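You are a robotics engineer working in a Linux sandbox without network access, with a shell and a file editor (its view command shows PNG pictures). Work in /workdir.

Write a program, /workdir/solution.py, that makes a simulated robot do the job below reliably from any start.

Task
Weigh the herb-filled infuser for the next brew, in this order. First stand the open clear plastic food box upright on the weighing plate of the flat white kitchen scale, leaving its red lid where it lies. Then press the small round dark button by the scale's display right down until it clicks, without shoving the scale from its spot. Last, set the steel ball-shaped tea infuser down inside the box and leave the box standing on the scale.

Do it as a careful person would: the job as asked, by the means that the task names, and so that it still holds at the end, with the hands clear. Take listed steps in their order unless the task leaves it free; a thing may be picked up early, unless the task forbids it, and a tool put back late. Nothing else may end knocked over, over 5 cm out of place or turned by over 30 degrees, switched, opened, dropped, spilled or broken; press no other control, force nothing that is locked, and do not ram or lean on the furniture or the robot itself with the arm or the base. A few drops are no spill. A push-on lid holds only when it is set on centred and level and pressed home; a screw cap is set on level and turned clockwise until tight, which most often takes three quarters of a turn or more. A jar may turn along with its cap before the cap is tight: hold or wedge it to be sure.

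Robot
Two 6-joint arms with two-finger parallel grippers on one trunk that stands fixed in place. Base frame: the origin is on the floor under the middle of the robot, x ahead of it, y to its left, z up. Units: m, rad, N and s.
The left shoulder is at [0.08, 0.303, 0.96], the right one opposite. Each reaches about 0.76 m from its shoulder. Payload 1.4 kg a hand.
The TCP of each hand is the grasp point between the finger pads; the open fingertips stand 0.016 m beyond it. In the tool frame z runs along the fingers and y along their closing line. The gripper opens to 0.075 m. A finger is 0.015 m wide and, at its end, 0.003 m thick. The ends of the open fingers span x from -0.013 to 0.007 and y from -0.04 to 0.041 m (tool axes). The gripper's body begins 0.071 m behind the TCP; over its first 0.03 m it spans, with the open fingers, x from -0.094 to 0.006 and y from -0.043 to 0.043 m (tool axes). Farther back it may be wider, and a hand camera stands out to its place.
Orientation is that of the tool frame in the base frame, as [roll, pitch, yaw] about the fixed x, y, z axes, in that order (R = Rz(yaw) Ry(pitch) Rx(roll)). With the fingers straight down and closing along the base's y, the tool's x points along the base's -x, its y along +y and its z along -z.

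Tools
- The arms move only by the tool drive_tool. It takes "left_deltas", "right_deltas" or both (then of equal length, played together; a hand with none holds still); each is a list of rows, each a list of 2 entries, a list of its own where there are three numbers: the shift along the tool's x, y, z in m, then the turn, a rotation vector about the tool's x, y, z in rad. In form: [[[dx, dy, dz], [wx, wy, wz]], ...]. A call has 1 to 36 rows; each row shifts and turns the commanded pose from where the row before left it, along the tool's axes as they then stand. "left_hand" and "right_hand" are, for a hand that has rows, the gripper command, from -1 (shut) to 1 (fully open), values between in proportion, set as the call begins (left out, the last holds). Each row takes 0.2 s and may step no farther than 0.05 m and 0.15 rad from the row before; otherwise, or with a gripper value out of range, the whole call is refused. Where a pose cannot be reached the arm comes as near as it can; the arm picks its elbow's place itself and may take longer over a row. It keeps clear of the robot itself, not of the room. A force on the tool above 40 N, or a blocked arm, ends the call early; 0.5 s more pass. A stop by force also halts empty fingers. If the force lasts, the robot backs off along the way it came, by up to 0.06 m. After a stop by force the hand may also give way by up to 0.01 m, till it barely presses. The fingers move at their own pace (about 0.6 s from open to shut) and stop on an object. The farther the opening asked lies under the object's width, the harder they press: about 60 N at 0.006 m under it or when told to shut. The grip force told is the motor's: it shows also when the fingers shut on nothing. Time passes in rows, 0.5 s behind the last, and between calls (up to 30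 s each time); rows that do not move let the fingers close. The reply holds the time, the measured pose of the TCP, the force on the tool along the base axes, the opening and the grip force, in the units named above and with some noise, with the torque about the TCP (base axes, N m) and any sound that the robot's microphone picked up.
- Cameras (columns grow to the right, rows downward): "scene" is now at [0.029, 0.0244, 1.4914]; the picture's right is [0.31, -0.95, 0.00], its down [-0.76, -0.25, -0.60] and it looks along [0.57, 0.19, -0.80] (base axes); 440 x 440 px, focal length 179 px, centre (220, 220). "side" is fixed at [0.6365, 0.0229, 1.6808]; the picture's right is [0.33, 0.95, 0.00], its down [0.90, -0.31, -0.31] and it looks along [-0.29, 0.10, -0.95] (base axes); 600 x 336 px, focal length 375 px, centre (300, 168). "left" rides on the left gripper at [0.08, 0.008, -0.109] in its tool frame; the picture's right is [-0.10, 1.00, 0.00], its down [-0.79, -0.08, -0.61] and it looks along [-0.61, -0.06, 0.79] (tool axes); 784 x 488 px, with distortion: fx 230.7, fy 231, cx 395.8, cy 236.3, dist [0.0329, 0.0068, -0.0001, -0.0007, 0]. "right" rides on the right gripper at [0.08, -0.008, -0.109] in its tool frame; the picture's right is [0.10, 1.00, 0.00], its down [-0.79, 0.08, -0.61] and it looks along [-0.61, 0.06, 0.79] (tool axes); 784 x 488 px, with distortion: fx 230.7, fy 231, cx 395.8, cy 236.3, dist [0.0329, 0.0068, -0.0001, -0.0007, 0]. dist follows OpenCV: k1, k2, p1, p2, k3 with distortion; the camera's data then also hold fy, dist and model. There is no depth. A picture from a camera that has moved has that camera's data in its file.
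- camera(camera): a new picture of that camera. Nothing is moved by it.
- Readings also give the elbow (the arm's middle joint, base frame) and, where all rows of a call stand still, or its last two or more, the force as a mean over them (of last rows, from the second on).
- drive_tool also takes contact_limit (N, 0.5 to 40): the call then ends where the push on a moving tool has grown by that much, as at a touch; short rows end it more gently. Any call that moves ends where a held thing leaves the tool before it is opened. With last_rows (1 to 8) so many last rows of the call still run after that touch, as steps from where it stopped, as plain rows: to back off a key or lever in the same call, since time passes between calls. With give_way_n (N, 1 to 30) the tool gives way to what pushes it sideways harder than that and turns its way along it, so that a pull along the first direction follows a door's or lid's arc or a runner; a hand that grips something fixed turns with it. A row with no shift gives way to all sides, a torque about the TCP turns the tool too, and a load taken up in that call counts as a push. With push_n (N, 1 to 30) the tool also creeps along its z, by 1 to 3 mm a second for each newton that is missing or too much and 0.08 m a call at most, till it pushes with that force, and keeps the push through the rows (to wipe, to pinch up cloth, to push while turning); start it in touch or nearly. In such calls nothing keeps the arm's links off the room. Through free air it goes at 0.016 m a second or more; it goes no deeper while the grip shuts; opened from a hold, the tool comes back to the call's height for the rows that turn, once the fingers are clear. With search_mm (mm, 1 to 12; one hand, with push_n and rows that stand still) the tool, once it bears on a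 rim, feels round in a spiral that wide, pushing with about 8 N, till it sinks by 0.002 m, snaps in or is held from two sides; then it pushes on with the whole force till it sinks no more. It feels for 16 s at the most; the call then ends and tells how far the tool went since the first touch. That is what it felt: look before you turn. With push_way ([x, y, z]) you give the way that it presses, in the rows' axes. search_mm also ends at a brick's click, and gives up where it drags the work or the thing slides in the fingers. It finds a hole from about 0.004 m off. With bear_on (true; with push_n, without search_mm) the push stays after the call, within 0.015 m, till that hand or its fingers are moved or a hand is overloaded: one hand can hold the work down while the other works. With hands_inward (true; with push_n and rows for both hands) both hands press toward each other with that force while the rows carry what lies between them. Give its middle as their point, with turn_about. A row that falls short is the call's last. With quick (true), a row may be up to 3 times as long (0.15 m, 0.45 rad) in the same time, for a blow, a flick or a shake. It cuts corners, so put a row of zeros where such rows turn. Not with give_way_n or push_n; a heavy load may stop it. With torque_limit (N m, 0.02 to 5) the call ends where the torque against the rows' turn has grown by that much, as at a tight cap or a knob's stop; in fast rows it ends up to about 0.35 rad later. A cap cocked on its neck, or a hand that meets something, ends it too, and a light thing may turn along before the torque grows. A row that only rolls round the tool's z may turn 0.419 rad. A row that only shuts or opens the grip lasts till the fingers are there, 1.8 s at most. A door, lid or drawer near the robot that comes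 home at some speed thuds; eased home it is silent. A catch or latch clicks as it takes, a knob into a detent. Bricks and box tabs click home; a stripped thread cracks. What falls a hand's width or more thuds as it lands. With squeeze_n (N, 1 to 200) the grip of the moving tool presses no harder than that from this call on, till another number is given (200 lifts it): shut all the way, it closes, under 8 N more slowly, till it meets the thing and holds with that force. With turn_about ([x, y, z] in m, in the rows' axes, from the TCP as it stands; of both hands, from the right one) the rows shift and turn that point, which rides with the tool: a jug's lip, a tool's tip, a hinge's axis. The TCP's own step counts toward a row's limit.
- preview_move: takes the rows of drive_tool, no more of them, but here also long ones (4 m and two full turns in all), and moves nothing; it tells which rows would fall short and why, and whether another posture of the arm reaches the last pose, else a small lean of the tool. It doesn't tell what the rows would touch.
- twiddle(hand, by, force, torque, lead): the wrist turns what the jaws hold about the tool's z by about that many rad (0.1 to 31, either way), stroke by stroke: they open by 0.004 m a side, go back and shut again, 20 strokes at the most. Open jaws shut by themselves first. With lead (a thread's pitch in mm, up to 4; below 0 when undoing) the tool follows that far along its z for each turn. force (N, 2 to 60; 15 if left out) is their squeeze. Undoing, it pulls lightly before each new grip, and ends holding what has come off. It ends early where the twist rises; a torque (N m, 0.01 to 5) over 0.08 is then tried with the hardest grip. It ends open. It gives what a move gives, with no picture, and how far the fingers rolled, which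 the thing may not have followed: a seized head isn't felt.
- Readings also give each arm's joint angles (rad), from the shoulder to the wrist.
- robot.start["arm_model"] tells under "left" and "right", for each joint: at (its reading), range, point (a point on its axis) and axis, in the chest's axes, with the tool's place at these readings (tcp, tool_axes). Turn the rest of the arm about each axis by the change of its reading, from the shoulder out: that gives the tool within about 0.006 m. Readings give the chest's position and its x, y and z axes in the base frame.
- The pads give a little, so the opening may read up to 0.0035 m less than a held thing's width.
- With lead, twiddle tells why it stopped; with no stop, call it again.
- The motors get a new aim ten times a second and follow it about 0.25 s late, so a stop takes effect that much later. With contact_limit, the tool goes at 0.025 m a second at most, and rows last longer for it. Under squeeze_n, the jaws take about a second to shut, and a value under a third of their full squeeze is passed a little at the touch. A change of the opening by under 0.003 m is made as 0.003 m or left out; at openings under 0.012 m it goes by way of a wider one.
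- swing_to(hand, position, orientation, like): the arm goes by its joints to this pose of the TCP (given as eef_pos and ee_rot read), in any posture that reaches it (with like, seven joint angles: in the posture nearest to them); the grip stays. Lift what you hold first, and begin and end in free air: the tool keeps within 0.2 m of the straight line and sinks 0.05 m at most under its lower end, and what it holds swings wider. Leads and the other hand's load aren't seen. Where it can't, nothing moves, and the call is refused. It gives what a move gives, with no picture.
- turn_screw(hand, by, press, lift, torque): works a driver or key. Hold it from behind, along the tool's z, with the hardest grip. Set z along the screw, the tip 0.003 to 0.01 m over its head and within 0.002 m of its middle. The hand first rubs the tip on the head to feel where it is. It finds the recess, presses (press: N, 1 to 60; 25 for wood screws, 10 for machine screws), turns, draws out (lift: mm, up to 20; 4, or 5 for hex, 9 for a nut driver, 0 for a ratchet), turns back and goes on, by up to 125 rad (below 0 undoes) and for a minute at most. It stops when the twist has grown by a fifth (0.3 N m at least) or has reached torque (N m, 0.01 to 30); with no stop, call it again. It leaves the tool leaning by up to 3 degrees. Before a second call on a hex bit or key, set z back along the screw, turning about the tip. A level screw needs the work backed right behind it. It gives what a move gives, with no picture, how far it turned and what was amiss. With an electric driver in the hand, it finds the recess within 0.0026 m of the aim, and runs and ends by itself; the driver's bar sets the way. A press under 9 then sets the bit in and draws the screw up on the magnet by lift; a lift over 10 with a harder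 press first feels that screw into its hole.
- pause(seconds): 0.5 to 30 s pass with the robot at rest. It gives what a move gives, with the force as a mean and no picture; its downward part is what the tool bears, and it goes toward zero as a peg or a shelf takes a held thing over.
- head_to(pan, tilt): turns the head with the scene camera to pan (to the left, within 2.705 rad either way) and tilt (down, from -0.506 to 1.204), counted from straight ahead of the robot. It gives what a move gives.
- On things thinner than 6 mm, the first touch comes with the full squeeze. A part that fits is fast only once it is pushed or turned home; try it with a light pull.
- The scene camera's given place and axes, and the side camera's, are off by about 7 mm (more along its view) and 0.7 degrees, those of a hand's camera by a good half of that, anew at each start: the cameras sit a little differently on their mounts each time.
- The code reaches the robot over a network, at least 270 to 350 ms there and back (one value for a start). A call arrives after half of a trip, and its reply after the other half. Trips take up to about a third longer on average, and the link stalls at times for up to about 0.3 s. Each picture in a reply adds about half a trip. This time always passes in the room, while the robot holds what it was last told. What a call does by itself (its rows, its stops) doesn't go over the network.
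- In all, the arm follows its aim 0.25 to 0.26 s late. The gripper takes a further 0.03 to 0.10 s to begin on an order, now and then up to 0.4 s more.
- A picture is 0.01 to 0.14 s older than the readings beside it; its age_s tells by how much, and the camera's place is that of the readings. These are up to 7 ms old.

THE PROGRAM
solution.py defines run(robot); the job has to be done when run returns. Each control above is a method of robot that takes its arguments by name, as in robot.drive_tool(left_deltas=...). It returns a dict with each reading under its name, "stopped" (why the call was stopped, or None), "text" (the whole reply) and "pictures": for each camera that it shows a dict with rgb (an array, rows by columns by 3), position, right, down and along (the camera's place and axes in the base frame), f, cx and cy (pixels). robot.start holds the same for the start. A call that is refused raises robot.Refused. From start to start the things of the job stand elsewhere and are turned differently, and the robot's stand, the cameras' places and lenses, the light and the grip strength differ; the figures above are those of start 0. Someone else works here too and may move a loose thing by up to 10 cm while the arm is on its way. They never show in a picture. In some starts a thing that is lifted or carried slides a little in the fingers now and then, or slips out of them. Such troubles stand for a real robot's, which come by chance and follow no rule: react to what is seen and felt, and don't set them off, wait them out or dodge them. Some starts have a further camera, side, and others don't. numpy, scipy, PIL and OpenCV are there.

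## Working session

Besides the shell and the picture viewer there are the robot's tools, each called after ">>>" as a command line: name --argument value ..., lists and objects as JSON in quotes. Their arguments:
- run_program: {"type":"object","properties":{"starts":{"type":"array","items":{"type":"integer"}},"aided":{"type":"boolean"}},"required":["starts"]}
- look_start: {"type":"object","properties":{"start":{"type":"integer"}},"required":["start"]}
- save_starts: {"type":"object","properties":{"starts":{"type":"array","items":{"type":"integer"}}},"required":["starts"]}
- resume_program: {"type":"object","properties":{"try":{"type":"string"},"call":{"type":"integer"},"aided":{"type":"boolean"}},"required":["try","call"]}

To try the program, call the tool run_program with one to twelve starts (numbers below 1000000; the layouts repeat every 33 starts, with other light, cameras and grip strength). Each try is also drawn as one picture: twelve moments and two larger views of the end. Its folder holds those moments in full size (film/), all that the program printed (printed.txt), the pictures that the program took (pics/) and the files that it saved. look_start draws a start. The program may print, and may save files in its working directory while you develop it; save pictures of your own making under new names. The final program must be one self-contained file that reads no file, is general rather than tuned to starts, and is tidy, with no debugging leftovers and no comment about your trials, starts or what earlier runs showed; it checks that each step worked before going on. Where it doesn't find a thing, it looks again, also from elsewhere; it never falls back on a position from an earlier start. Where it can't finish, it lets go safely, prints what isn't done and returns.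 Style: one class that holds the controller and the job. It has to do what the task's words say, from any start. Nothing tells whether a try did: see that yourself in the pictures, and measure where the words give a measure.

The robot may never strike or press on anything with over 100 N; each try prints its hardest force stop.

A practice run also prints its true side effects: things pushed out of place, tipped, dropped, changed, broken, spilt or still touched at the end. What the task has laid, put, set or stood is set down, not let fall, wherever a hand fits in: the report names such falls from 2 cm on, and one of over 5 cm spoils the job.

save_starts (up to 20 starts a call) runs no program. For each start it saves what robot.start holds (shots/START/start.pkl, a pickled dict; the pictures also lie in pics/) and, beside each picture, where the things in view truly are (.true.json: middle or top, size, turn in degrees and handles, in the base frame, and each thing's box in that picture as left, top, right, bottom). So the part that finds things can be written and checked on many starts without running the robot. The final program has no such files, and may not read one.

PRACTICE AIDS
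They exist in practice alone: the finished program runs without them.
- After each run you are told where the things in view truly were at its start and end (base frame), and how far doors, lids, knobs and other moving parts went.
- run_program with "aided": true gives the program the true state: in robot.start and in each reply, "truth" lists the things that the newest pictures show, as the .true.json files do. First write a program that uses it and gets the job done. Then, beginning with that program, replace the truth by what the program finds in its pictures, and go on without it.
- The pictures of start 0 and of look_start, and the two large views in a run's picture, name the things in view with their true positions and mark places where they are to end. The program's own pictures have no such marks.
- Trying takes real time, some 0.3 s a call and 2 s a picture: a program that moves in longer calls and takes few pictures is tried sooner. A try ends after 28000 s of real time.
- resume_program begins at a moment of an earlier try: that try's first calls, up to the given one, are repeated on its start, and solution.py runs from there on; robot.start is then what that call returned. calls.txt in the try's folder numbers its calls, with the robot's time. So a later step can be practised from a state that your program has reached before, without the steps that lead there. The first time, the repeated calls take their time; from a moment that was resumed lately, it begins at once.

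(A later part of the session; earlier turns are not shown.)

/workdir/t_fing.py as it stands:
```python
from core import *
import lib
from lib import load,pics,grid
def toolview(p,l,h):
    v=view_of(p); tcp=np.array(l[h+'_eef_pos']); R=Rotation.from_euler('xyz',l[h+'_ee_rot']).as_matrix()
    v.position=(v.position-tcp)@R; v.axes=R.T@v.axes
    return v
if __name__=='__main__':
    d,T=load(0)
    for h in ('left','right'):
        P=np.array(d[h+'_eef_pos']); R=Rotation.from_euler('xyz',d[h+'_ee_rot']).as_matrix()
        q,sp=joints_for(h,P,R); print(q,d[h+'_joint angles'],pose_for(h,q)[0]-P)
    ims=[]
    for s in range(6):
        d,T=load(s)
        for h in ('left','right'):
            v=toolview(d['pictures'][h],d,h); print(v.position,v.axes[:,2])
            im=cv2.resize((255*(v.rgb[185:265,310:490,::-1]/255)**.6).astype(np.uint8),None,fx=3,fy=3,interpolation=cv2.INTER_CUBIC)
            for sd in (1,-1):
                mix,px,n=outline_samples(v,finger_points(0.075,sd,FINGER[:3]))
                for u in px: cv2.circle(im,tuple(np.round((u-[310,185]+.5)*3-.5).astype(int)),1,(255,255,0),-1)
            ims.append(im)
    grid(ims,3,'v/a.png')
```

```bash
cd /workdir; ls; cat mk.sh; cat src/p0_head.py src/p1_geo.py
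```

```text
base.py
core.py
exp0.py
grid.py
lib.py
mk.sh
mont.py
pics
reg.py
runs
shots
solution.py
src
start0
summ.py
t_coarse.py
t_fing.py
t_fing2.py
t_plan.py
t_plan2.py
t_shape.py
t_shape2.py
t_shape3.py
v
cd /workdir; cat src/p0_head.py src/p1_geo.py src/p2_vis.py src/p3_find.py src/p4_plan.py > core.py
"""Weigh a tea infuser: box onto the scale, tare, infuser into the box.

The head camera's picture of the patterned cloth serves as a map.  Every
picture of a hand camera is matched against that map, which tells where the
hand truly is, and the things are found by fitting their outlines.  Lengths
are in m, angles in rad; a pose is a pair (position, 3 x 3 axes) and a spot is
(x, y, heading) on the counter.
"""
from types import SimpleNamespace

import cv2
import numpy as np
from scipy.linalg import block_diag
from scipy.optimize import least_squares
from scipy.spatial.transform import Rotation

UP = np.array([0.0, 0.0, 1.0])

# The counter, and the part of it that is mapped (far and near x, left and right y).
COUNTER = 0.702
MAP = (1.05, 0.21, 0.72, -0.72)
# Matching goes from coarse to fine: cell size, half patch and search in cells, tolerance.
MATCH_STAGES = ((0.006, 8, 8, 0.005), (0.003, 12, 5, 0.002), (0.003, 12, 3, 0.001))

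# The things.  An outline is (half length, half width, corner radius).
SCALE_OUTLINE = (0.11, 0.085, 0.02)
SCALE_TOP = COUNTER + 0.018
PLATE = np.array([0.018, 0.0])
PLATE_HALF = np.array([0.070, 0.073])
BUTTON = np.array([-0.086, -0.0555])
BUTTON_RADIUS = 0.009
BUTTON_TOP = SCALE_TOP + 0.003
BOX_RIM = (0.081, 0.045, 0.025)
BOX_MOUTH = (0.075, 0.0395, 0.02)
BOX_FOOT = (0.0675, 0.0365, 0.022)
BOX_HEIGHT = 0.061
BALL_RADIUS = 0.0225
BALL_HEIGHT = 0.037
LID_OUTLINE = (0.083, 0.048, 0.025)
LID_HEIGHT = 0.036

# The arm: links, and the limits of shoulder, elbow bend and the three wrist joints.
SIDE = {'left': 1.0, 'right': -1.0}
BASE = np.array([0.06, 0.30, 0.96])
SHOULDER, UPPER_ARM, FOREARM, WRIST = 0.02, 0.264, 0.2523, 0.074
WRIST_TO_TCP = np.array([0.0438, 0.0, 0.1663])
PITCH_ZERO = 0.24
LOW = np.array([-1.53, -1.0, -1.53, -1.53, -2.05])
HIGH = np.array([2.05, 2.80, 1.53, 1.53, 2.05])

# The hand.  A finger's sections are (z, x of its slanted back, thickness).
FULL_OPENING = 0.075
FINGER_EDGE = 0.006
FINGER = np.array([[0.016, -0.005, 0.0025], [0.0, -0.0185, 0.0058], [-0.02, -0.032, 0.009],
                   [-0.043, -0.050, 0.019], [-0.055, -0.070, 0.024], [-0.066, -0.095, 0.026]])
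FINGER_POINTS = 2 * 21 * 4
PALM = np.array([[-0.095, -0.043, -0.090], [0.006, 0.043, -0.062]])
NECK = np.array([[-0.075, -0.030, -0.140], [-0.014, 0.030, -0.090]])
CAMERA_STALK = np.array([[-0.014, -0.012, -0.122], [0.065, 0.012, -0.108]])
CAMERA_BODY = np.array([[0.065, -0.026, -0.135], [0.105, 0.026, -0.098]])

# The job.
PARK = (0.24, 0.52, 0.99)
HEAD_TILT = 0.95
SAFE_HEIGHT = COUNTER + 0.10
BOX_OPENING = 0.04
BOX_GRIP_DEPTH = 0.012
BOX_DRAFT = 0.06
BOX_SQUEEZE = 20
CARRY_HEIGHT = 0.04
BALL_SQUEEZE = 25
BALL_IN_HAND = np.array([-0.001, 0.0, 0.007])
BALL_RELEASE_OPENING = 0.054
PRESS_POINT = np.array([0.004, 0.0, 0.016])


# ---------------------------------------------------------------- geometry

def turn(axis, angle):
    """Rotation matrices about 'x', 'y' or 'z' for an array of angles."""
    angle = np.asarray(angle, float)
    i, j = {'x': (1, 2), 'y': (2, 0), 'z': (0, 1)}[axis]
    matrix = np.zeros(angle.shape + (3, 3)) + np.eye(3)
    matrix[..., i, i] = matrix[..., j, j] = np.cos(angle)
    matrix[..., j, i] = np.sin(angle)
    matrix[..., i, j] = -np.sin(angle)
    return matrix


def spin(vector):
    return Rotation.from_rotvec(vector).as_matrix()


def spin_of(matrix):
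    return Rotation.from_matrix(matrix).as_rotvec()


def wrap(angle, period=2 * np.pi):
    return (angle + period / 2) % period - period / 2


def damped(miss):
    """Residuals under which outliers count for little."""
    return np.sign(miss) * np.sqrt(np.log1p(miss ** 2))


def pointing(heading, tilt, roll=0.0):
    """Tool axes with the fingers down, leant by tilt so that they point toward heading."""
    return turn('z', heading) @ turn('y', np.pi - np.asarray(tilt)) @ turn('z', roll)


def stand(points, spot, height):
    """Points of a thing that stands at a spot, in the base frame."""
    return points @ turn('z', spot[2]).T + [spot[0], spot[1], height]


def ring(outline, height, steps=6):
    """Points round a rounded rectangle."""
    length, width, radius = outline
    angle = np.concatenate([np.linspace(k, k + 1, steps) for k in range(4)]) * np.pi / 2
    x = np.repeat([1, -1, -1, 1], steps) * (length - radius) + radius * np.cos(angle)
    y = np.repeat([1, 1, -1, -1], steps) * (width - radius) + radius * np.sin(angle)
    return np.stack([x, y, np.full_like(x, height)], -1)


def beyond(outline, x, y):
    """Signed distance of points from a rounded rectangle, positive outside."""
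    length, width, radius = outline
    a, b = np.abs(x) - length + radius, np.abs(y) - width + radius
    return np.hypot(np.maximum(a, 0), np.maximum(b, 0)) + np.minimum(np.maximum(a, b), 0) - radius


def block(bounds, steps=2):
    """A lattice of points that fills a block."""
    return np.stack(np.meshgrid(*np.linspace(*bounds, steps).T), -1).reshape(-1, 3)


def finger_points(opening, side, sections=FINGER):
    """The four corners of each section of a finger, in tool axes."""
    return np.array([[x, side * (opening / 2 + y), z] for z, back, thickness in sections
                     for x in (FINGER_EDGE, back) for y in (0.0, thickness)])


def hand_points(opening):
    """Points on the fingers, the palm and the camera, in tool axes."""
    z = np.linspace(FINGER[0, 0], FINGER[-1, 0], 21)
    sections = np.stack([z] + [np.interp(-z, -FINGER[:, 0], FINGER[:, k]) for k in (1, 2)], -1)
    return np.vstack([finger_points(opening, 1, sections), finger_points(opening, -1, sections),
                      block(PALM, 4), block(CAMERA_STALK, 3), block(CAMERA_BODY, 3)])


def gap_to_box(points):
    """Distance of points, in the box's own frame, from its wall and rim."""
    x, y, z = np.moveaxis(points, -1, 0)
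    taper = np.clip(1 - z / BOX_HEIGHT, 0, 1)
    inner = [mouth + taper * (foot - 0.002 - mouth) for mouth, foot in zip(BOX_MOUTH, BOX_FOOT)]
    sideways = np.maximum(-beyond(inner, x, y), beyond(BOX_RIM, x, y))
    above = z - BOX_HEIGHT
    return np.hypot(np.maximum(sideways, 0), np.maximum(above, 0)) + np.minimum(np.maximum(sideways, above), 0)


def joints_for(hand, position, axes):
    """Joint angles for TCP poses, and how much of the arm's length is left over."""
    wrist = position - axes @ WRIST_TO_TCP - BASE * [1, SIDE[hand], 1]
    yaw = np.arctan2(wrist[..., 1], wrist[..., 0])
    local = turn('z', -yaw) @ axes
    link = np.arctan2(local[..., 0, 2], local[..., 2, 2]) % (2 * np.pi)
    out = np.hypot(wrist[..., 0], wrist[..., 1]) - SHOULDER - WRIST * np.sin(link)
    up = wrist[..., 2] - WRIST * np.cos(link)
    span = np.hypot(out, up)
    bend = np.arccos(np.clip((span ** 2 - UPPER_ARM ** 2 - FOREARM ** 2) / (2 * UPPER_ARM * FOREARM), -1, 1))
    shoulder = np.arctan2(out, up) - np.arctan2(FOREARM * np.sin(bend), UPPER_ARM + FOREARM * np.cos(bend))
    joints = np.stack([yaw, shoulder, bend, link - shoulder - bend - PITCH_ZERO,
                       -np.arcsin(np.clip(local[..., 1, 2], -1, 1)),
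                       np.arctan2(local[..., 1, 0], local[..., 1, 1])], -1)
    return joints, UPPER_ARM + FOREARM - span


def pose_for(hand, joints):
    """The TCP's pose at these joint angles."""
    yaw, shoulder, bend, pitch, swing, roll = joints
    angles = np.cumsum([shoulder, bend, pitch + PITCH_ZERO])
    links = np.array([UPPER_ARM, FOREARM, WRIST])
    wrist = turn('z', yaw) @ [SHOULDER + links @ np.sin(angles), 0, links @ np.cos(angles)]
    axes = turn('z', yaw) @ turn('y', angles[2]) @ turn('x', swing) @ turn('z', roll)
    return BASE * [1, SIDE[hand], 1] + wrist + axes @ WRIST_TO_TCP, axes


def reach_margin(hand, position, axes):
    """How far poses lie within the arm's range; 0.1 rad at a joint counts as 0.01 m."""
    joints, spare = joints_for(hand, position, axes)
    play = np.minimum(joints[..., 1:] - LOW, HIGH - joints[..., 1:]).min(-1)
    return np.minimum(spare, 0.1 * play)
```

```bash
cd /workdir; cat src/p2_vis.py src/p3_find.py
```

```text
# ---------------------------------------------------------------- pictures

def view_of(picture):
    """A picture with its camera.  The cloth's colours all lack one channel, so the
    weakest channel (pale) shows white, steel and clear plastic against it."""
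    rgb = picture['rgb'].astype(np.float32)
    axes = np.array([picture['right'], picture['down'], picture['along']], float).T
    return SimpleNamespace(
        rgb=rgb, pale=rgb.min(2), free=np.ones(rgb.shape[:2], np.float32),
        position=np.array(picture['position'], float), axes=spin(spin_of(axes)),
        focal=np.array([picture['f'], picture.get('fy', picture['f'])], float),
        centre=np.array([picture['cx'], picture['cy']], float),
        lens=np.array(picture.get('dist', np.zeros(5)), float))


def project(view, points):
    """Pixels of points in the base frame."""
    local = (points - view.position) @ view.axes
    depth = np.maximum(local[..., 2], 1e-3)
    x, y = local[..., 0] / depth, local[..., 1] / depth
    k1, k2, p1, p2, k3 = view.lens
    r2 = np.minimum(x * x + y * y, 9.0)
    gain = 1 + r2 * (k1 + r2 * (k2 + r2 * k3))
    return np.stack([x * gain + 2 * p1 * x * y + p2 * (r2 + 2 * x * x),
                     y * gain + 2 * p2 * x * y + p1 * (r2 + 2 * y * y)], -1) * view.focal + view.centre


def sample(image, pixels):
    pixels = np.clip(pixels, -1e4, 1e4).astype(np.float32)
    return cv2.remap(image, pixels[..., 0], pixels[..., 1], cv2.INTER_LINEAR)


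def hide(view, points, border):
    """Marks what a convex body covers, and a border of pixels round it, as not seen."""
    if ((points - view.position) @ view.axes[:, 2]).min() > 0.01:
        hull = cv2.convexHull(np.clip(project(view, points), -4000, 4000).round().astype(np.int32))
        cv2.fillConvexPoly(view.free, hull, 0.0)
        cv2.polylines(view.free, [hull], True, 0.0, 2 * border + 1)


def map_points(cell, height, area=MAP):
    """The middles of a grid's cells on a level plane: far side up, left side left."""
    x = area[0] - cell * (np.arange(round((area[0] - area[1]) / cell)) + 0.5)
    y = area[2] - cell * (np.arange(round((area[2] - area[3]) / cell)) + 0.5)
    return np.stack(np.meshgrid(x, y, [height], indexing='ij'), -1)[:, :, 0]


def from_above(view, image, cell, height, area=MAP):
    """An image as it would look from straight above, if all lay at that height."""
    fine = sample(image, project(view, map_points(cell / 2, height, area)))
    return cv2.resize(fine, None, fx=0.5, fy=0.5, interpolation=cv2.INTER_AREA)


def pixel_size(view, points):
    """The length on a level plane that one pixel covers at these points."""
    ray = points - view.position
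    return (ray ** 2).sum(-1) / np.maximum(-ray[..., 2], 1e-3) / view.focal[0]


def cloth_pattern(view, cell):
    """The cloth's colour pattern from above, and the mask of where it is seen."""
    red, green, blue = np.moveaxis(view.rgb, 2, 0)
    hues = np.dstack([red - green, (red + green) / 2 - blue])
    vivid = cv2.GaussianBlur(np.linalg.norm(hues, axis=2) / (view.rgb.mean(2) + 20), (0, 0), 1.5) > 0.17
    top = from_above(view, np.dstack([hues, vivid * view.free]), cell, COUNTER)
    sharp = pixel_size(view, map_points(cell, COUNTER)) < max(0.009, 2 * cell)
    mask = ((top[..., 2] > 0.99) & sharp).astype(np.float32)

    def smooth(sigma):
        return (cv2.GaussianBlur(top[..., :2] * mask[..., None], (0, 0), sigma)
                / (cv2.GaussianBlur(mask, (0, 0), sigma)[..., None] + 1e-4))

    return (smooth(0.9) - smooth(8)) * mask[..., None], mask


def match_patches(seen, known, cell, half, search):
    """Rows of (x, y) where a patch of cloth is seen and (x, y) where the map has it."""
    filled = [cv2.blur(mask, (2 * half + 1,) * 2) for _, mask in (seen, known)]
    edge, step = half + search, round(0.03 / cell)
    pairs = []
    for i in range(edge, filled[0].shape[0] - edge, step):
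        for j in range(edge, filled[0].shape[1] - edge, step):
            if filled[0][i, j] < 0.65 or filled[1][i, j] < 0.5:
                continue
            score = cv2.matchTemplate(known[0][i - edge:i + edge + 1, j - edge:j + edge + 1],
                                      seen[0][i - half:i + half + 1, j - half:j + half + 1], cv2.TM_CCORR_NORMED)
            p, q = np.unravel_index(score.argmax(), score.shape)
            if score[p, q] < 0.5 or not (0 < p < 2 * search and 0 < q < 2 * search):
                continue
            w = score[p - 1:p + 2, q - 1:q + 2]
            mixed = (w[2, 2] + w[0, 0] - w[0, 2] - w[2, 0]) / 4
            curve = np.array([[w[2, 1] + w[0, 1] - 2 * w[1, 1], mixed], [mixed, w[1, 2] + w[1, 0] - 2 * w[1, 1]]])
            if np.linalg.det(curve) > 1e-9:
                peak = -np.linalg.solve(curve, [(w[2, 1] - w[0, 1]) / 2, (w[1, 2] - w[1, 0]) / 2])
                if np.abs(peak).max() < 1:
                    pairs.append([i, j, i + p - search + peak[0], j + q - search + peak[1]])
    return np.array([MAP[0], MAP[2]] * 2) - cell * (np.reshape(pairs, (-1, 4)) + 0.5)


def locate_camera(view, cloth, spread):
    """Moves a view's camera to where the cloth in its picture fits the map, given the
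    doubt of its place and turn.  Returns the number of patches that agree."""
    position, axes, spread = view.position, view.axes, np.repeat(spread, 3)
    change, agree = np.zeros(6), 0
    for cell, half, search, tolerance in MATCH_STAGES:
        pairs = match_patches(cloth_pattern(view, cell), cloth[cell], cell, half, search)
        if len(pairs) < 8:
            continue
        seen = np.c_[pairs[:, :2], np.full(len(pairs), COUNTER)]
        weight = 1 / np.hypot(1, pixel_size(view, seen) / 0.004)[:, None]
        rays = (seen - view.position) @ view.axes

        def misses(change):
            origin, way = position + change[:3], rays @ (spin(change[3:]) @ axes).T
            hit = origin + way * (COUNTER - origin[2]) / np.minimum(way[:, 2:], -1e-3)
            return (hit[:, :2] - pairs[:, 2:]) * weight

        for width in (3 * tolerance, tolerance):
            change = least_squares(lambda c: np.append(damped(misses(c) / width), c / spread),
                                   change, x_scale=spread, max_nfev=40).x
        view.position, view.axes = position + change[:3], spin(change[3:]) @ axes
        agree = int((np.linalg.norm(misses(change), axis=1) < 0.002).sum())
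    return agree


def outline_samples(view, points):
    """Even samples round the silhouette of a convex body: the weights that mix each
    from the body's points, its pixel, and the outward normal there."""
    local = (points - view.position) @ view.axes
    if local[:, 2].min() < 0.01:
        return np.zeros((0, len(points))), np.zeros((0, 2)), np.zeros((0, 2))
    flat = local[:, :2] / local[:, 2:] * view.focal
    hull = cv2.convexHull(flat.astype(np.float32), clockwise=False, returnPoints=False).ravel()
    hull = np.append(hull, hull[0])
    along = np.append(0, np.cumsum(np.linalg.norm(np.diff(flat[hull], axis=0), axis=1)))
    count = int(np.clip(along[-1] / 2, 24, 240))
    index = np.interp((np.arange(count) + 0.5) * along[-1] / count, along, np.arange(len(hull)))
    part = (index % 1)[:, None]
    unit = np.eye(len(points))
    mix = unit[hull[index.astype(int)]] * (1 - part) + unit[hull[index.astype(int) + 1]] * part
    pixels = project(view, mix @ points)
    tangent = np.roll(pixels, -1, 0) - np.roll(pixels, 1, 0)
    normals = tangent[:, ::-1] * [1, -1] / (np.linalg.norm(tangent, axis=1, keepdims=True) + 1e-9)
    return mix, pixels, normals


def find_edges(view, image, pixels, normals, reach):
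    """Along each normal, the offset and height of the best outward step down in the
    image, and whether that place is seen at all."""
    offsets = np.arange(-np.ceil(reach) - 3, np.ceil(reach) + 3.1, 0.5)
    line = pixels[:, None] + offsets[:, None] * normals[:, None]
    level = cv2.GaussianBlur(sample(image, line), (7, 1), 1.2)
    free = sample(view.free, line) > 0.99
    step = (level[:, :-6] - level[:, 6:]) * (free[:, :-6] & free[:, 6:])
    offsets = offsets[3:-3]
    peak = (step[:, 1:-1] >= step[:, :-2]) & (step[:, 1:-1] >= step[:, 2:])
    merit = peak * np.sqrt(np.maximum(step[:, 1:-1], 0)) * np.exp(-0.5 * (offsets[1:-1] / reach) ** 2)
    best, rows = merit.argmax(1) + 1, np.arange(len(pixels))
    a, b, c = step[rows, best - 1], step[rows, best], step[rows, best + 1]
    fraction = np.clip((c - a) / np.maximum(2 * b - a - c, 1e-6) / 2, -0.5, 0.5)
    middle = free.shape[1] // 2
    return offsets[best] + 0.5 * fraction, b * (merit.max(1) > 0), free[:, middle - 4:middle + 5].all(1)


def fit_outline(view, image, shape, start, spread, reaches, least_step, wanted=None):
    """Fits the parameters of shape, which gives the points of one or more convex bodies
    that are brighter than what lies round them.  The result tells what share of the
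    outline is in sight (seen) and what share of that lies on an edge (match).  With
    wanted, only the outline between the points that it marks is used."""
    start, spread = np.array(start, float), np.array(spread, float)
    fit = SimpleNamespace(value=start, seen=0.0, match=0.0)
    for reach in reaches:
        samples = [outline_samples(view, points) for points in shape(fit.value)]
        if wanted is not None:
            samples = [[part[mix @ wanted > 0.3] for part in (mix, *rest)] for mix, *rest in samples]
        mix = block_diag(*(part[0] for part in samples))
        pixels, normals = (np.vstack([part[k] for part in samples]) for k in (1, 2))
        if len(pixels) == 0:
            return SimpleNamespace(value=start, seen=0.0, match=0.0)
        offset, step, seen = find_edges(view, image, pixels, normals, reach)
        good = seen & (step > least_step)
        if good.sum() < 6:
            return SimpleNamespace(value=start, seen=seen.mean(), match=0.0)
        goal = (pixels + offset[:, None] * normals)[good]
        mix, normals, tolerance = mix[good], normals[good], max(0.7, reach / 3)

        def misses(value):
            return ((project(view, mix @ np.vstack(shape(value))) - goal) * normals).sum(1)

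        def costs(value):
            return np.append(damped(misses(value) / tolerance), (value - start) / spread)

        fit.value = least_squares(costs, fit.value, x_scale=spread, max_nfev=25).x
        fit.seen = seen.mean()
        fit.match = (np.abs(misses(fit.value)) < 1.5).sum() / seen.sum()
    return fit


# ---------------------------------------------------------------- finding the things

def body(*rings):
    return np.vstack([ring(outline, height) for outline, height in rings])


def disc(radius):
    return radius, radius, radius


BOX_BODY = body((BOX_RIM, BOX_HEIGHT - 0.0005), (BOX_RIM, BOX_HEIGHT - 0.0035), (BOX_FOOT, 0.004))
SCALE_BODY = body((SCALE_OUTLINE, 0.0175), (SCALE_OUTLINE, 0.015))
BUTTON_BODY = body((disc(BUTTON_RADIUS), 0.0025), (disc(BUTTON_RADIUS), 0.0))
LID_BODY = body((LID_OUTLINE, LID_HEIGHT - 0.004), (LID_OUTLINE, LID_HEIGHT - 0.012))
# The ball's lower half mirrors the cloth; what shows is its bright cap.
BALL_CAP = body((disc(0.019), 0.026), (disc(0.014), 0.035), (disc(0.014), 0.021))


def paleness(view):
    """The picture on a scale from 0 (cloth) to 1 (white)."""
    points = map_points(0.01, COUNTER, (0.95, 0.35, 0.5, -0.5))
    pixels = project(view, points)
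    levels = sample(view.pale, pixels)[sample(view.free, pixels) > 0.99]
    if len(levels) < 100:
        levels = view.pale
    cloth = np.percentile(levels, 35)
    white = max(np.percentile(levels, 98), cloth + 80)
    return ((view.pale - cloth) / (white - cloth)).astype(np.float32)


def likely_spots(view, image, outline, height, allowed, count):
    """The spots where an outline, level at that height, best holds the image's bright
    part and has a dark band round it; allowed tells where on the counter to search."""
    cell = 0.006
    points = map_points(cell, height)
    top = from_above(view, np.dstack([image * view.free, view.free]), cell, height)
    half = int((np.hypot(*outline[:2]) + 0.02) / cell)
    x, y = -cell * np.mgrid[-half:half + 1, -half:half + 1]
    headings = [0.0] if outline[0] == outline[1] else np.arange(18) * np.pi / 18
    scores = []
    for heading in headings:
        out = beyond(outline, x * np.cos(heading) + y * np.sin(heading), y * np.cos(heading) - x * np.sin(heading))
        means = []
        for part in (out < -0.003, (out > 0.005) & (out < 0.02)):
            total = cv2.filter2D(top, -1, (part / part.sum()).astype(np.float32), borderType=cv2.BORDER_CONSTANT)
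            means.append((total[..., 0] / np.maximum(total[..., 1], 0.05), total[..., 1]))
        (inside, seen), (round_it, _) = means
        scores.append((inside - round_it) * np.minimum(1, seen / 0.7) * allowed(points))
    scores = np.array(scores)
    spots = []
    for _ in range(count):
        k, i, j = np.unravel_index(scores.argmax(), scores.shape)
        if scores[k, i, j] < 0.2:
            break
        spots.append(np.array([*points[i, j, :2], headings[k]]))
        scores[:, max(i - 4, 0):i + 5, max(j - 4, 0):j + 5] = 0
    return spots


def fit_thing(view, image, points, spot, height, doubt, least_step):
    """Fits the spot of a body that stands at that height, starting within doubt of it."""
    distance = np.linalg.norm([spot[0], spot[1], height] - view.position)
    first = max(2.5, doubt * view.focal[0] / distance)
    reaches = np.geomspace(first, 2.0, 4 if first > 6 else 3)
    return fit_outline(view, image, lambda value: [stand(points, value, height)], spot,
                       [2 * doubt, 2 * doubt, 0.3], reaches, least_step)


def within_reach(points, hands=SIDE):
    distances = [np.linalg.norm(points[..., :2] - BASE[:2] * [1, SIDE[hand]], axis=-1) for hand in hands]
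    return np.min(distances, 0) < 0.76


def best_fit(fits, least_match, least_seen=0.35):
    fits = [fit for fit in fits if fit.match >= least_match and fit.seen >= least_seen]
    return max(fits, key=lambda fit: fit.match * fit.seen ** 0.3).value if fits else None


def find_scale(view, near=None):
    """The scale's spot, heading away from the display; None if it isn't in the picture."""
    def fit(spot):
        return fit_thing(view, view.pale, SCALE_BODY, spot, COUNTER, 0.012, 25)

    if near is not None:
        return best_fit([fit(near)], 0.6, 0.3)
    white = np.clip((paleness(view) - 0.55) / 0.2, 0, 1)
    spot = best_fit(map(fit, likely_spots(view, white, SCALE_OUTLINE, SCALE_TOP, within_reach, 2)), 0.6)
    if spot is None:
        return None
    panel = block(np.array([[-0.096, -0.062, 0], [-0.076, 0.035, 0]]), 12)[None]
    ends = [spot, spot + [0, 0, np.pi]]
    spot = min(ends, key=lambda end: np.percentile(sample(view.pale, project(view, stand(panel, end, SCALE_TOP))), 25))
    return np.array([spot[0], spot[1], wrap(spot[2])])


def find_button(view, scale):
    """The middle of the button's top, or None."""
    start = [*stand(np.append(BUTTON, 0), scale, 0)[:2], 0.0]
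    spot = best_fit([fit_thing(view, -view.pale, BUTTON_BODY, start, SCALE_TOP, 0.005, 25)], 0.75, 0.4)
    return None if spot is None else np.array([spot[0], spot[1], BUTTON_TOP])


def find_box(view, near=None):
    """The spot of the box standing on the cloth, or None."""
    def fit(spot):
        return fit_thing(view, view.pale, BOX_BODY, spot, COUNTER, 0.014, 12)

    if near is not None:
        return best_fit([fit(near)], 0.7)
    film = np.clip((paleness(view) - 0.08) / 0.2, 0, 1)
    spots = likely_spots(view, film, BOX_RIM, COUNTER + 0.7 * BOX_HEIGHT, within_reach, 4)
    return best_fit(map(fit, spots), 0.7)


def find_ball(view, near=None):
    """The spot of the infuser lying on the cloth, or None."""
    def fit(spot):
        return fit_thing(view, cv2.GaussianBlur(view.pale, (0, 0), 0.8), BALL_CAP, spot, COUNTER, 0.008, 10)

    def allowed(points):
        return within_reach(points) if near is None else np.linalg.norm(points[..., :2] - near[:2], axis=-1) < 0.02

    bright = np.clip((paleness(view) - 0.1) / 0.4, 0, 1)
    return best_fit(map(fit, likely_spots(view, bright, disc(0.016), COUNTER + 0.028, allowed, 1)), 0.4, 0.6)


def find_lid(view):
    """The red lid's spot, or None."""
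    redness = view.rgb[..., 0] - view.rgb[..., 1]
    red = np.clip((redness / np.percentile(redness, 99.8) - 0.6) / 0.25, 0, 1).astype(np.float32)
    spots = likely_spots(view, red, LID_OUTLINE, COUNTER + LID_HEIGHT, lambda points: np.abs(points[..., 1]) < 0.5, 1)
    return spots[0] if spots else None
```

```bash
cd /workdir; cat src/p4_plan.py; cat lib.py base.py; cat t_fing2.py
```

```text
# ---------------------------------------------------------------- planning

def choices(**ranges):
    """Every combination of the given values, as flat arrays by name."""
    grids = np.meshgrid(*ranges.values(), indexing='ij')
    return SimpleNamespace(**{name: grid.ravel() for name, grid in zip(ranges, grids)})


def degrees(first, last, step):
    return np.radians(np.arange(first, last + step / 2, step))


def lack(value, wanted):
    """By how many mm a margin falls short of the wanted one."""
    return 1000 * np.maximum(wanted - value, 0)


def placed(points, position, axes):
    """Tool points at many poses."""
    return points @ np.swapaxes(axes, -1, -2) + position[..., None, :]


def relative_to(spot, height, points):
    return (points - [spot[0], spot[1], height]) @ turn('z', spot[2])


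def gap_to_things(points, things):
    """The least distance of each set of points from things given as (outline, spot, top)."""
    gap = np.full(points.shape[:-2], 1.0)
    for outline, spot, top in things:
        x, y, z = np.moveaxis(relative_to(spot, top, points), -1, 0)
        gap = np.minimum(gap, np.maximum(beyond(outline, x, y), z).min(-1))
    return gap


def reach_along(hand, position, axes, rise):
    """The reach margin at a pose and straight above it."""
    return np.minimum(reach_margin(hand, position, axes), reach_margin(hand, position + rise * UP, axes))


def ball_entries(options):
    """Ways to hold the ball over the box's floor, in the box's frame: TCP, axes, cost."""
    axes = pointing(options.heading, options.tilt, options.roll)
    middle = np.stack([options.x, options.y, BALL_HEIGHT / 2 + 0.002 + options.drop], -1)
    position = middle - axes @ BALL_IN_HAND
    points = placed(hand_points(BALL_RELEASE_OPENING), position, axes)
    fingers = points[:, :FINGER_POINTS]
    astride = np.maximum(-beyond(BOX_MOUTH, fingers[..., 0], fingers[..., 1]), fingers[..., 2] - BOX_HEIGHT)
    gap = np.min([gap_to_box(points).min(1), points[..., 2].min(1), astride.min(1) + 0.004,
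                  -beyond(BOX_FOOT, options.x, options.y) - BALL_RADIUS + 0.001], 0)
    cost = (100 * options.drop + 0.5 * lack(-options.drop, -0.014) + 0.15 * lack(gap, 0.007) + lack(gap, 0.004)
            + 0.1 * options.tilt + 0.2 * np.abs(options.roll) + 5 * np.abs(options.x))
    return position, axes, cost


def ball_entry_table():
    """The better part of a coarse grid of ball entries."""
    options = choices(heading=degrees(0, 345, 15), tilt=degrees(15, 60, 5), roll=degrees(-45, 45, 15),
                      x=[-0.02, 0.0, 0.02], y=[-0.005, 0.0, 0.005], drop=[0.0, 0.005, 0.01, 0.014, 0.017])
    names = vars(options)
    costs = [ball_entries(SimpleNamespace(**{name: names[name][part] for name in names}))[2]
             for part in np.array_split(np.arange(len(options.x)), 40)]
    keep = np.concatenate(costs) < 4.5
    options = SimpleNamespace(**{name: names[name][keep] for name in names})
    return options, ball_entries(options)


def ball_entry_costs(entries, box, offset):
    position, axes, cost = entries
    margin = reach_along('right', stand(position, box, SCALE_TOP) - offset, turn('z', box[2]) @ axes, 0.06)
    return cost + 0.05 * lack(margin, 0.025) + 0.4 * lack(margin, 0.010)


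def plan_ball_entry(table, box, offset):
    """The TCP's pose at which the ball is let go in a box that stands on the scale."""
    options, entries = table
    costs = ball_entry_costs(entries, box, offset)
    for scale in (1.0, 0.5, 0.25):
        best = {name: values[costs.argmin()] for name, values in vars(options).items()}
        steps = dict(heading=0.13, tilt=0.045, roll=0.13, x=0.01, y=0.003, drop=0.0025)
        options = choices(**{name: best[name] + scale * step * np.array([-1, 0, 1]) for name, step in steps.items()})
        options.drop = np.maximum(options.drop, 0)
        entries = ball_entries(options)
        costs = ball_entry_costs(entries, box, offset)
    k = costs.argmin()
    return SimpleNamespace(position=stand(entries[0][k], box, SCALE_TOP), axes=turn('z', box[2]) @ entries[1][k],
                           tilt=options.tilt[k], roll=options.roll[k], drop=options.drop[k], cost=costs[k])


def plan_reach(hand, target, point, opening, things, offset, tilt, roll=0.0):
    """The best pose that brings a point of the tool to a target from above, clear of the
    things, with about that tilt."""
    outward = np.arctan2(target[1] - BASE[1] * SIDE[hand], target[0] - BASE[0])
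    options = choices(aside=degrees(-100, 100, 5), tilt=degrees(0, 55, 2.5))
    axes = pointing(outward + options.aside, options.tilt, roll)
    position = target - axes @ point
    points = placed(hand_points(opening), position, axes)
    gap = np.minimum(gap_to_things(points, things), points[:, FINGER_POINTS:, 2].min(1) - COUNTER - 0.005)
    margin = reach_along(hand, position - offset, axes, 0.08)
    cost = (3 * np.abs(options.tilt - tilt) + 0.5 * np.abs(options.aside)
            + 0.1 * lack(gap, 0.018) + lack(gap, 0.006) + 0.05 * lack(margin, 0.03) + 0.5 * lack(margin, 0.012))
    k = cost.argmin()
    return SimpleNamespace(position=position[k], axes=axes[k], cost=cost[k])


def box_grips():
    """Pinches of the box's wall, in the box's frame: TCP, axes, cost."""
    options = choices(wall=np.arange(4), facing=[1, -1], along=[-0.03, -0.02, -0.01, 0.0, 0.01], tilt=degrees(0, 55, 5))
    normal = options.wall * np.pi / 2
    short = options.wall % 2 == 0
    out = np.where(short, BOX_MOUTH[0], BOX_MOUTH[1]) + 0.001
    position = np.stack([out, options.facing * options.along, np.full_like(out, BOX_HEIGHT - BOX_GRIP_DEPTH)], -1)
    position = (turn('z', normal) @ position[..., None])[..., 0]
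    axes = turn('z', normal) @ turn('y', BOX_DRAFT) @ pointing(options.facing * np.pi / 2, options.tilt)
    gap = gap_to_box(placed(hand_points(BOX_OPENING), position, axes)).min(1)
    pinched = relative_to((0, 0, 0), 0, placed(hand_points(0.0)[:FINGER_POINTS], position, axes))
    sideways = np.abs(np.where(short[:, None], pinched[..., 1], pinched[..., 0]))
    straight = np.where(short, BOX_RIM[1], BOX_RIM[0]) - BOX_RIM[2]
    curved = np.where(pinched[..., 2] < BOX_HEIGHT, sideways, 0).max(1) - straight
    cost = (1.0 * short + 30 * np.abs(options.along) + 0.6 * np.abs(options.tilt - 0.25)
            + 0.3 * lack(gap, 0.006) + 0.3 * lack(-curved, -0.003))
    return position, axes, cost


def carry_spots(start, end, grip_axes, count=9):
    """Spots from start to end, turning the way that keeps the left wrist unwound."""
    def wound(spot):
        ahead = -(turn('z', spot[2]) @ grip_axes)[..., :2, 0]
        outward = np.arctan2(spot[1] - BASE[1], spot[0] - BASE[0])
        return outward + wrap(np.arctan2(ahead[..., 1], ahead[..., 0]) - outward)

    end = np.array([end[0], end[1], start[2] + wound(end) - wound(start)])
    return np.linspace(start, end, count)


def held_at(spot, height, grip):
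    """The TCP's pose when the held box stands at this spot and height."""
    return stand(grip[0], spot, height), turn('z', spot[2]) @ grip[1]


def plan_box_move(box, goals, goal_height, things, offset, grips):
    """The best grip and goal, from goals given as (spot, cost), for the left hand."""
    position, axes = held_at(box, COUNTER, grips)
    points = placed(hand_points(BOX_OPENING), position, axes)
    gap = np.minimum(gap_to_things(points, things), points[..., 2].min(1) - COUNTER - 0.005)
    margin = reach_along('left', position - offset, axes, 0.07)
    first = (grips[2] + 0.1 * lack(gap, 0.012) + lack(gap, 0.004)
             + 0.04 * lack(margin, 0.03) + 0.5 * lack(margin, 0.012))
    plans = []
    for spot, cost in goals:
        position, axes = held_at(spot, goal_height, grips)
        margin = reach_along('left', position - offset, axes, 0.05)
        total = first + cost + 0.04 * lack(margin, 0.025) + 0.5 * lack(margin, 0.010)
        plans += [(total[k], k, spot) for k in np.argsort(total)[:3]]
    for cost, k, spot in sorted(plans, key=lambda plan: plan[0])[:40]:
        grip = grips[0][k], grips[1][k]
        way = [held_at(step, COUNTER + CARRY_HEIGHT, grip) for step in carry_spots(box, spot, grip[1])]
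        if min(reach_margin('left', position - offset, axes) for position, axes in way) > 0.004:
            return SimpleNamespace(grip=grip, goal=spot, cost=cost)
    return None


def plate_goals(scale, table, offset):
    """Spots for the box on the weighing plate, with a cost that favours the plate's middle
    and an easy way in for the ball."""
    middle = stand(np.append(PLATE, 0), scale, 0)[:2]
    button = stand(np.append(BUTTON, 0), scale, 0)
    goals = []
    for back in (0.0, 0.01, 0.02, 0.028):
        for way in degrees(-40, 40, 20) if back else [0.0]:
            for heading in degrees(0, 170, 10):
                spot = np.array([middle[0] - back * np.cos(way), middle[1] - back * np.sin(way), heading])
                foot = relative_to(scale, 0, stand(ring(BOX_FOOT, 0), spot, 0))[:, :2] - PLATE
                overhang = (np.abs(foot) - PLATE_HALF).max()
                room = beyond(BOX_RIM, *relative_to(spot, 0, button)[:2])
                cost = (ball_entry_costs(table[1], spot, offset).min() + 30 * back + 1500 * back ** 2
                        + 0.15 * lack(-overhang, -0.002) + 0.04 * lack(room, 0.05) + 0.3 * lack(room, 0.03))
                goals += [(spot, cost), (spot + [0, 0, np.pi], cost)]
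    return goals
import pickle, json, glob, os
import numpy as np, cv2
from scipy.spatial.transform import Rotation as Rot
def load(s):
    d=pickle.load(open(f'/workdir/shots/{s}/start.pkl','rb'))
    T={}
    for f in glob.glob(f'/workdir/shots/{s}/pics/*.true.json'):
        for t in json.load(open(f))['things']: T[t['name']]=t
    return d,T
def fk(m,q,frames=False):
    R=np.eye(3); t=np.zeros(3); out=[]
    for i in range(7):
        a=np.array(m['axis'][i]); p=np.array(m['point'][i])
        out.append((R@p+t,R@a))
        if not a.any(): continue
        Ri=Rot.from_rotvec(a/np.linalg.norm(a)*(q[i]-m['at'][i])).as_matrix()
        t=t+R@(p-Ri@p); R=R@Ri
    P=R@np.array(m['tcp'])+t; Q=R@np.array(m['tool_axes']).T
    return (P,Q,out) if frames else (P,Q)
from grid import grid
np.set_printoptions(precision=4,suppress=True,linewidth=200)
class Cam:
    def __init__(s,p):
        s.rgb=p['rgb']; s.t=np.array(p['position'],float)
        R=np.array([p['right'],p['down'],p['along']],float).T
        u,_,v=np.linalg.svd(R); s.R=u@v
        s.K=np.array([[p['f'],0,p['cx']],[0,p.get('fy',p['f']),p['cy']],[0,0,1.]]); s.d=np.array(p.get('dist',np.zeros(5)),float)
    def project(s,P):
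        c=(np.asarray(P)-s.t)@s.R; z=np.maximum(c[...,2],1e-3)
        x=c[...,0]/z;y=c[...,1]/z; r2=np.minimum(x*x+y*y,9); k1,k2,p1,p2,k3=s.d
        g=1+r2*(k1+r2*(k2+r2*k3))
        return np.stack([(x*g+2*p1*x*y+p2*(r2+2*x*x))*s.K[0,0]+s.K[0,2],(y*g+p1*(r2+2*y*y)+2*p2*x*y)*s.K[1,1]+s.K[1,2]],-1)
    def rays(s,uv):
        uv=np.asarray(uv,float); n=cv2.undistortPointsIter(uv.reshape(-1,1,2),s.K,s.d,None,None,(3,30,1e-9)).reshape(-1,2)
        return (np.c_[n,np.ones(len(n))]@s.R.T).reshape(uv.shape[:-1]+(3,))
    def on(s,uv,z):
        r=s.rays(uv); return s.t+r*((z-s.t[2])/r[...,2])[...,None]
    def ortho(s,z=0.702,res=0.002,x=(0.95,0.3),y=(0.6,-0.6),img=None):
        X,Y=np.meshgrid(np.arange(x[0],x[1],-res),np.arange(y[0],y[1],-res),indexing='ij')
        uv=s.project(np.stack([X,Y,np.full_like(X,z)],-1)).astype(np.float32)
        return cv2.remap(s.rgb if img is None else img,uv[...,0],uv[...,1],cv2.INTER_CUBIC)
def pics(run):
    st,LOG=pickle.load(open(f'/workdir/runs/{run}/log.pkl','rb'))
    last=dict(st); out=[]
    for name,tag,k,o in LOG:
        if 'left_eef_pos' in o: last=o
        for c,p in o.get('pictures',{}).items(): out.append((c,tag,p,last,o.get('truth')))
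    return st,out
import numpy as np, pickle
from scipy.spatial.transform import Rotation as Rot
np.set_printoptions(precision=4,suppress=True,linewidth=200)
LOG=[]
def ori(az,tilt,roll=0):
    R=Rot.from_euler('z',az).as_matrix()@Rot.from_euler('y',-tilt).as_matrix()@np.diag([-1.,1,-1])
    return R@Rot.from_euler('z',roll).as_matrix()
class C:
    def __init__(s,robot): s.r=robot; s.last=robot.start
    def call(s,name,tag='',**k):
        try: o=getattr(s.r,name)(**k)
        except s.r.Refused as e:
            print('REFUSED',name,e); return None
        if 'left_eef_pos' in o or 'right_eef_pos' in o: s.last={**s.last,**o}
        LOG.append((name,tag,k,o)); return o
    def pose(s,h): return np.array(s.last[h+'_eef_pos']),Rot.from_euler('xyz',s.last[h+'_ee_rot']).as_matrix()
    def rows(s,h,p,R,step=0.04):
        p0,R0=s.pose(h); w=Rot.from_matrix(R0.T@R).as_rotvec()
        n=max(1,int(np.ceil(max(np.linalg.norm(p-p0)/step,np.linalg.norm(w)/0.13))))
        return [[((R0@Rot.from_rotvec(w*i/n).as_matrix()).T@(p-p0)/n).tolist(),(w/n).tolist()] for i in range(n)]
    def move(s,h,p,R,tag='',**k):
        p=np.array(p,float)
        o=s.call('drive_tool',tag,**{h+'_deltas':s.rows(h,p,R)},**k)
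        p1,R1=s.pose(h)
        print(tag,h,'t',o['clock'],'err mm',(p1-p)*1000,'deg',np.degrees(Rot.from_matrix(R1@R.T).as_rotvec()),'F',o[h+'_ft_force'],o['stopped'],list(o.get('pictures',{})))
        return o
from core import *
from t_fing import toolview
from lib import load,pics,grid
def dark(v):
    mx=v.rgb.max(2); a=cv2.GaussianBlur(2.5*mx-1.5*v.pale,(0,0),0.7)
    return -np.minimum(a,160)
def fitf(v,F,img=None):
    pts=[finger_points(0.075,sd,F) for sd in (1,-1)]
    want=(pts[0][:,2]>F[-1,0]+1e-6)*1.
    return fit_outline(v,dark(v) if img is None else img,lambda d:[p+d for p in pts],[0,0,0],[.005]*3,(12,8,4,2,2),8,want)
V=[]
for s in range(20):
    d,T=load(s)
    for h in ('left','right'): V.append(toolview(d['pictures'][h],d,h))
def F_of(x): return np.array([[0.016,-0.006+x[0],0.003+x[1]],[0.0,-0.018+x[2],0.006+x[3]],[-0.02,-0.033+x[4],0.012+x[5]]])
x=np.zeros(6)
for it in range(3):
    fits=[fitf(v,F_of(x)) for v in V]
    D=np.array([f.value for f in fits]); print(x*1000,'match',np.mean([f.match for f in fits]),np.min([f.match for f in fits]),'mean',D.mean(0)*1000,'sd',D.std(0)*1000)
    obs=[]
    for v,f in zip(V,fits):
        for sd in(1,-1):
            p=finger_points(.075,sd,F_of(x)); mix,px,n=outline_samples(v,p+f.value); k=mix@(p[:,2]>-0.019)>0.3
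            o,st,se=find_edges(v,dark(v),px[k],n[k],3); g=st>15
            obs.append((v,sd,mix[k][g],(px[k]+o[:,None]*n[k])[g],n[k][g]))
    def res(z):
        F=F_of(z[:6]); D=z[6:].reshape(-1,3)
        return np.concatenate([damped(((project(v,mix@finger_points(.075,sd,F)+D[i//2])-g)*n).sum(1)/.7) for i,(v,sd,mix,g,n) in enumerate(obs)]+[D.ravel()/.003,z[:6]/.002])
    x=least_squares(res,np.r_[x,D.ravel()],x_scale=.001,max_nfev=6).x[:6]
print(F_of(x))
for run in ('002_start0','003_start17'):
    st,P=pics(run)
    for h in ('left','right'):
        fs=[fitf(toolview(p,l,h),F_of(x)) for c,t,p,l,_ in P if c==h and l[h+'_gripper_width']>0.074]
        print(run,h,[(list((f.value*1000).round(1).tolist()),round(float(f.match),2)) for f in fs][:7])
```

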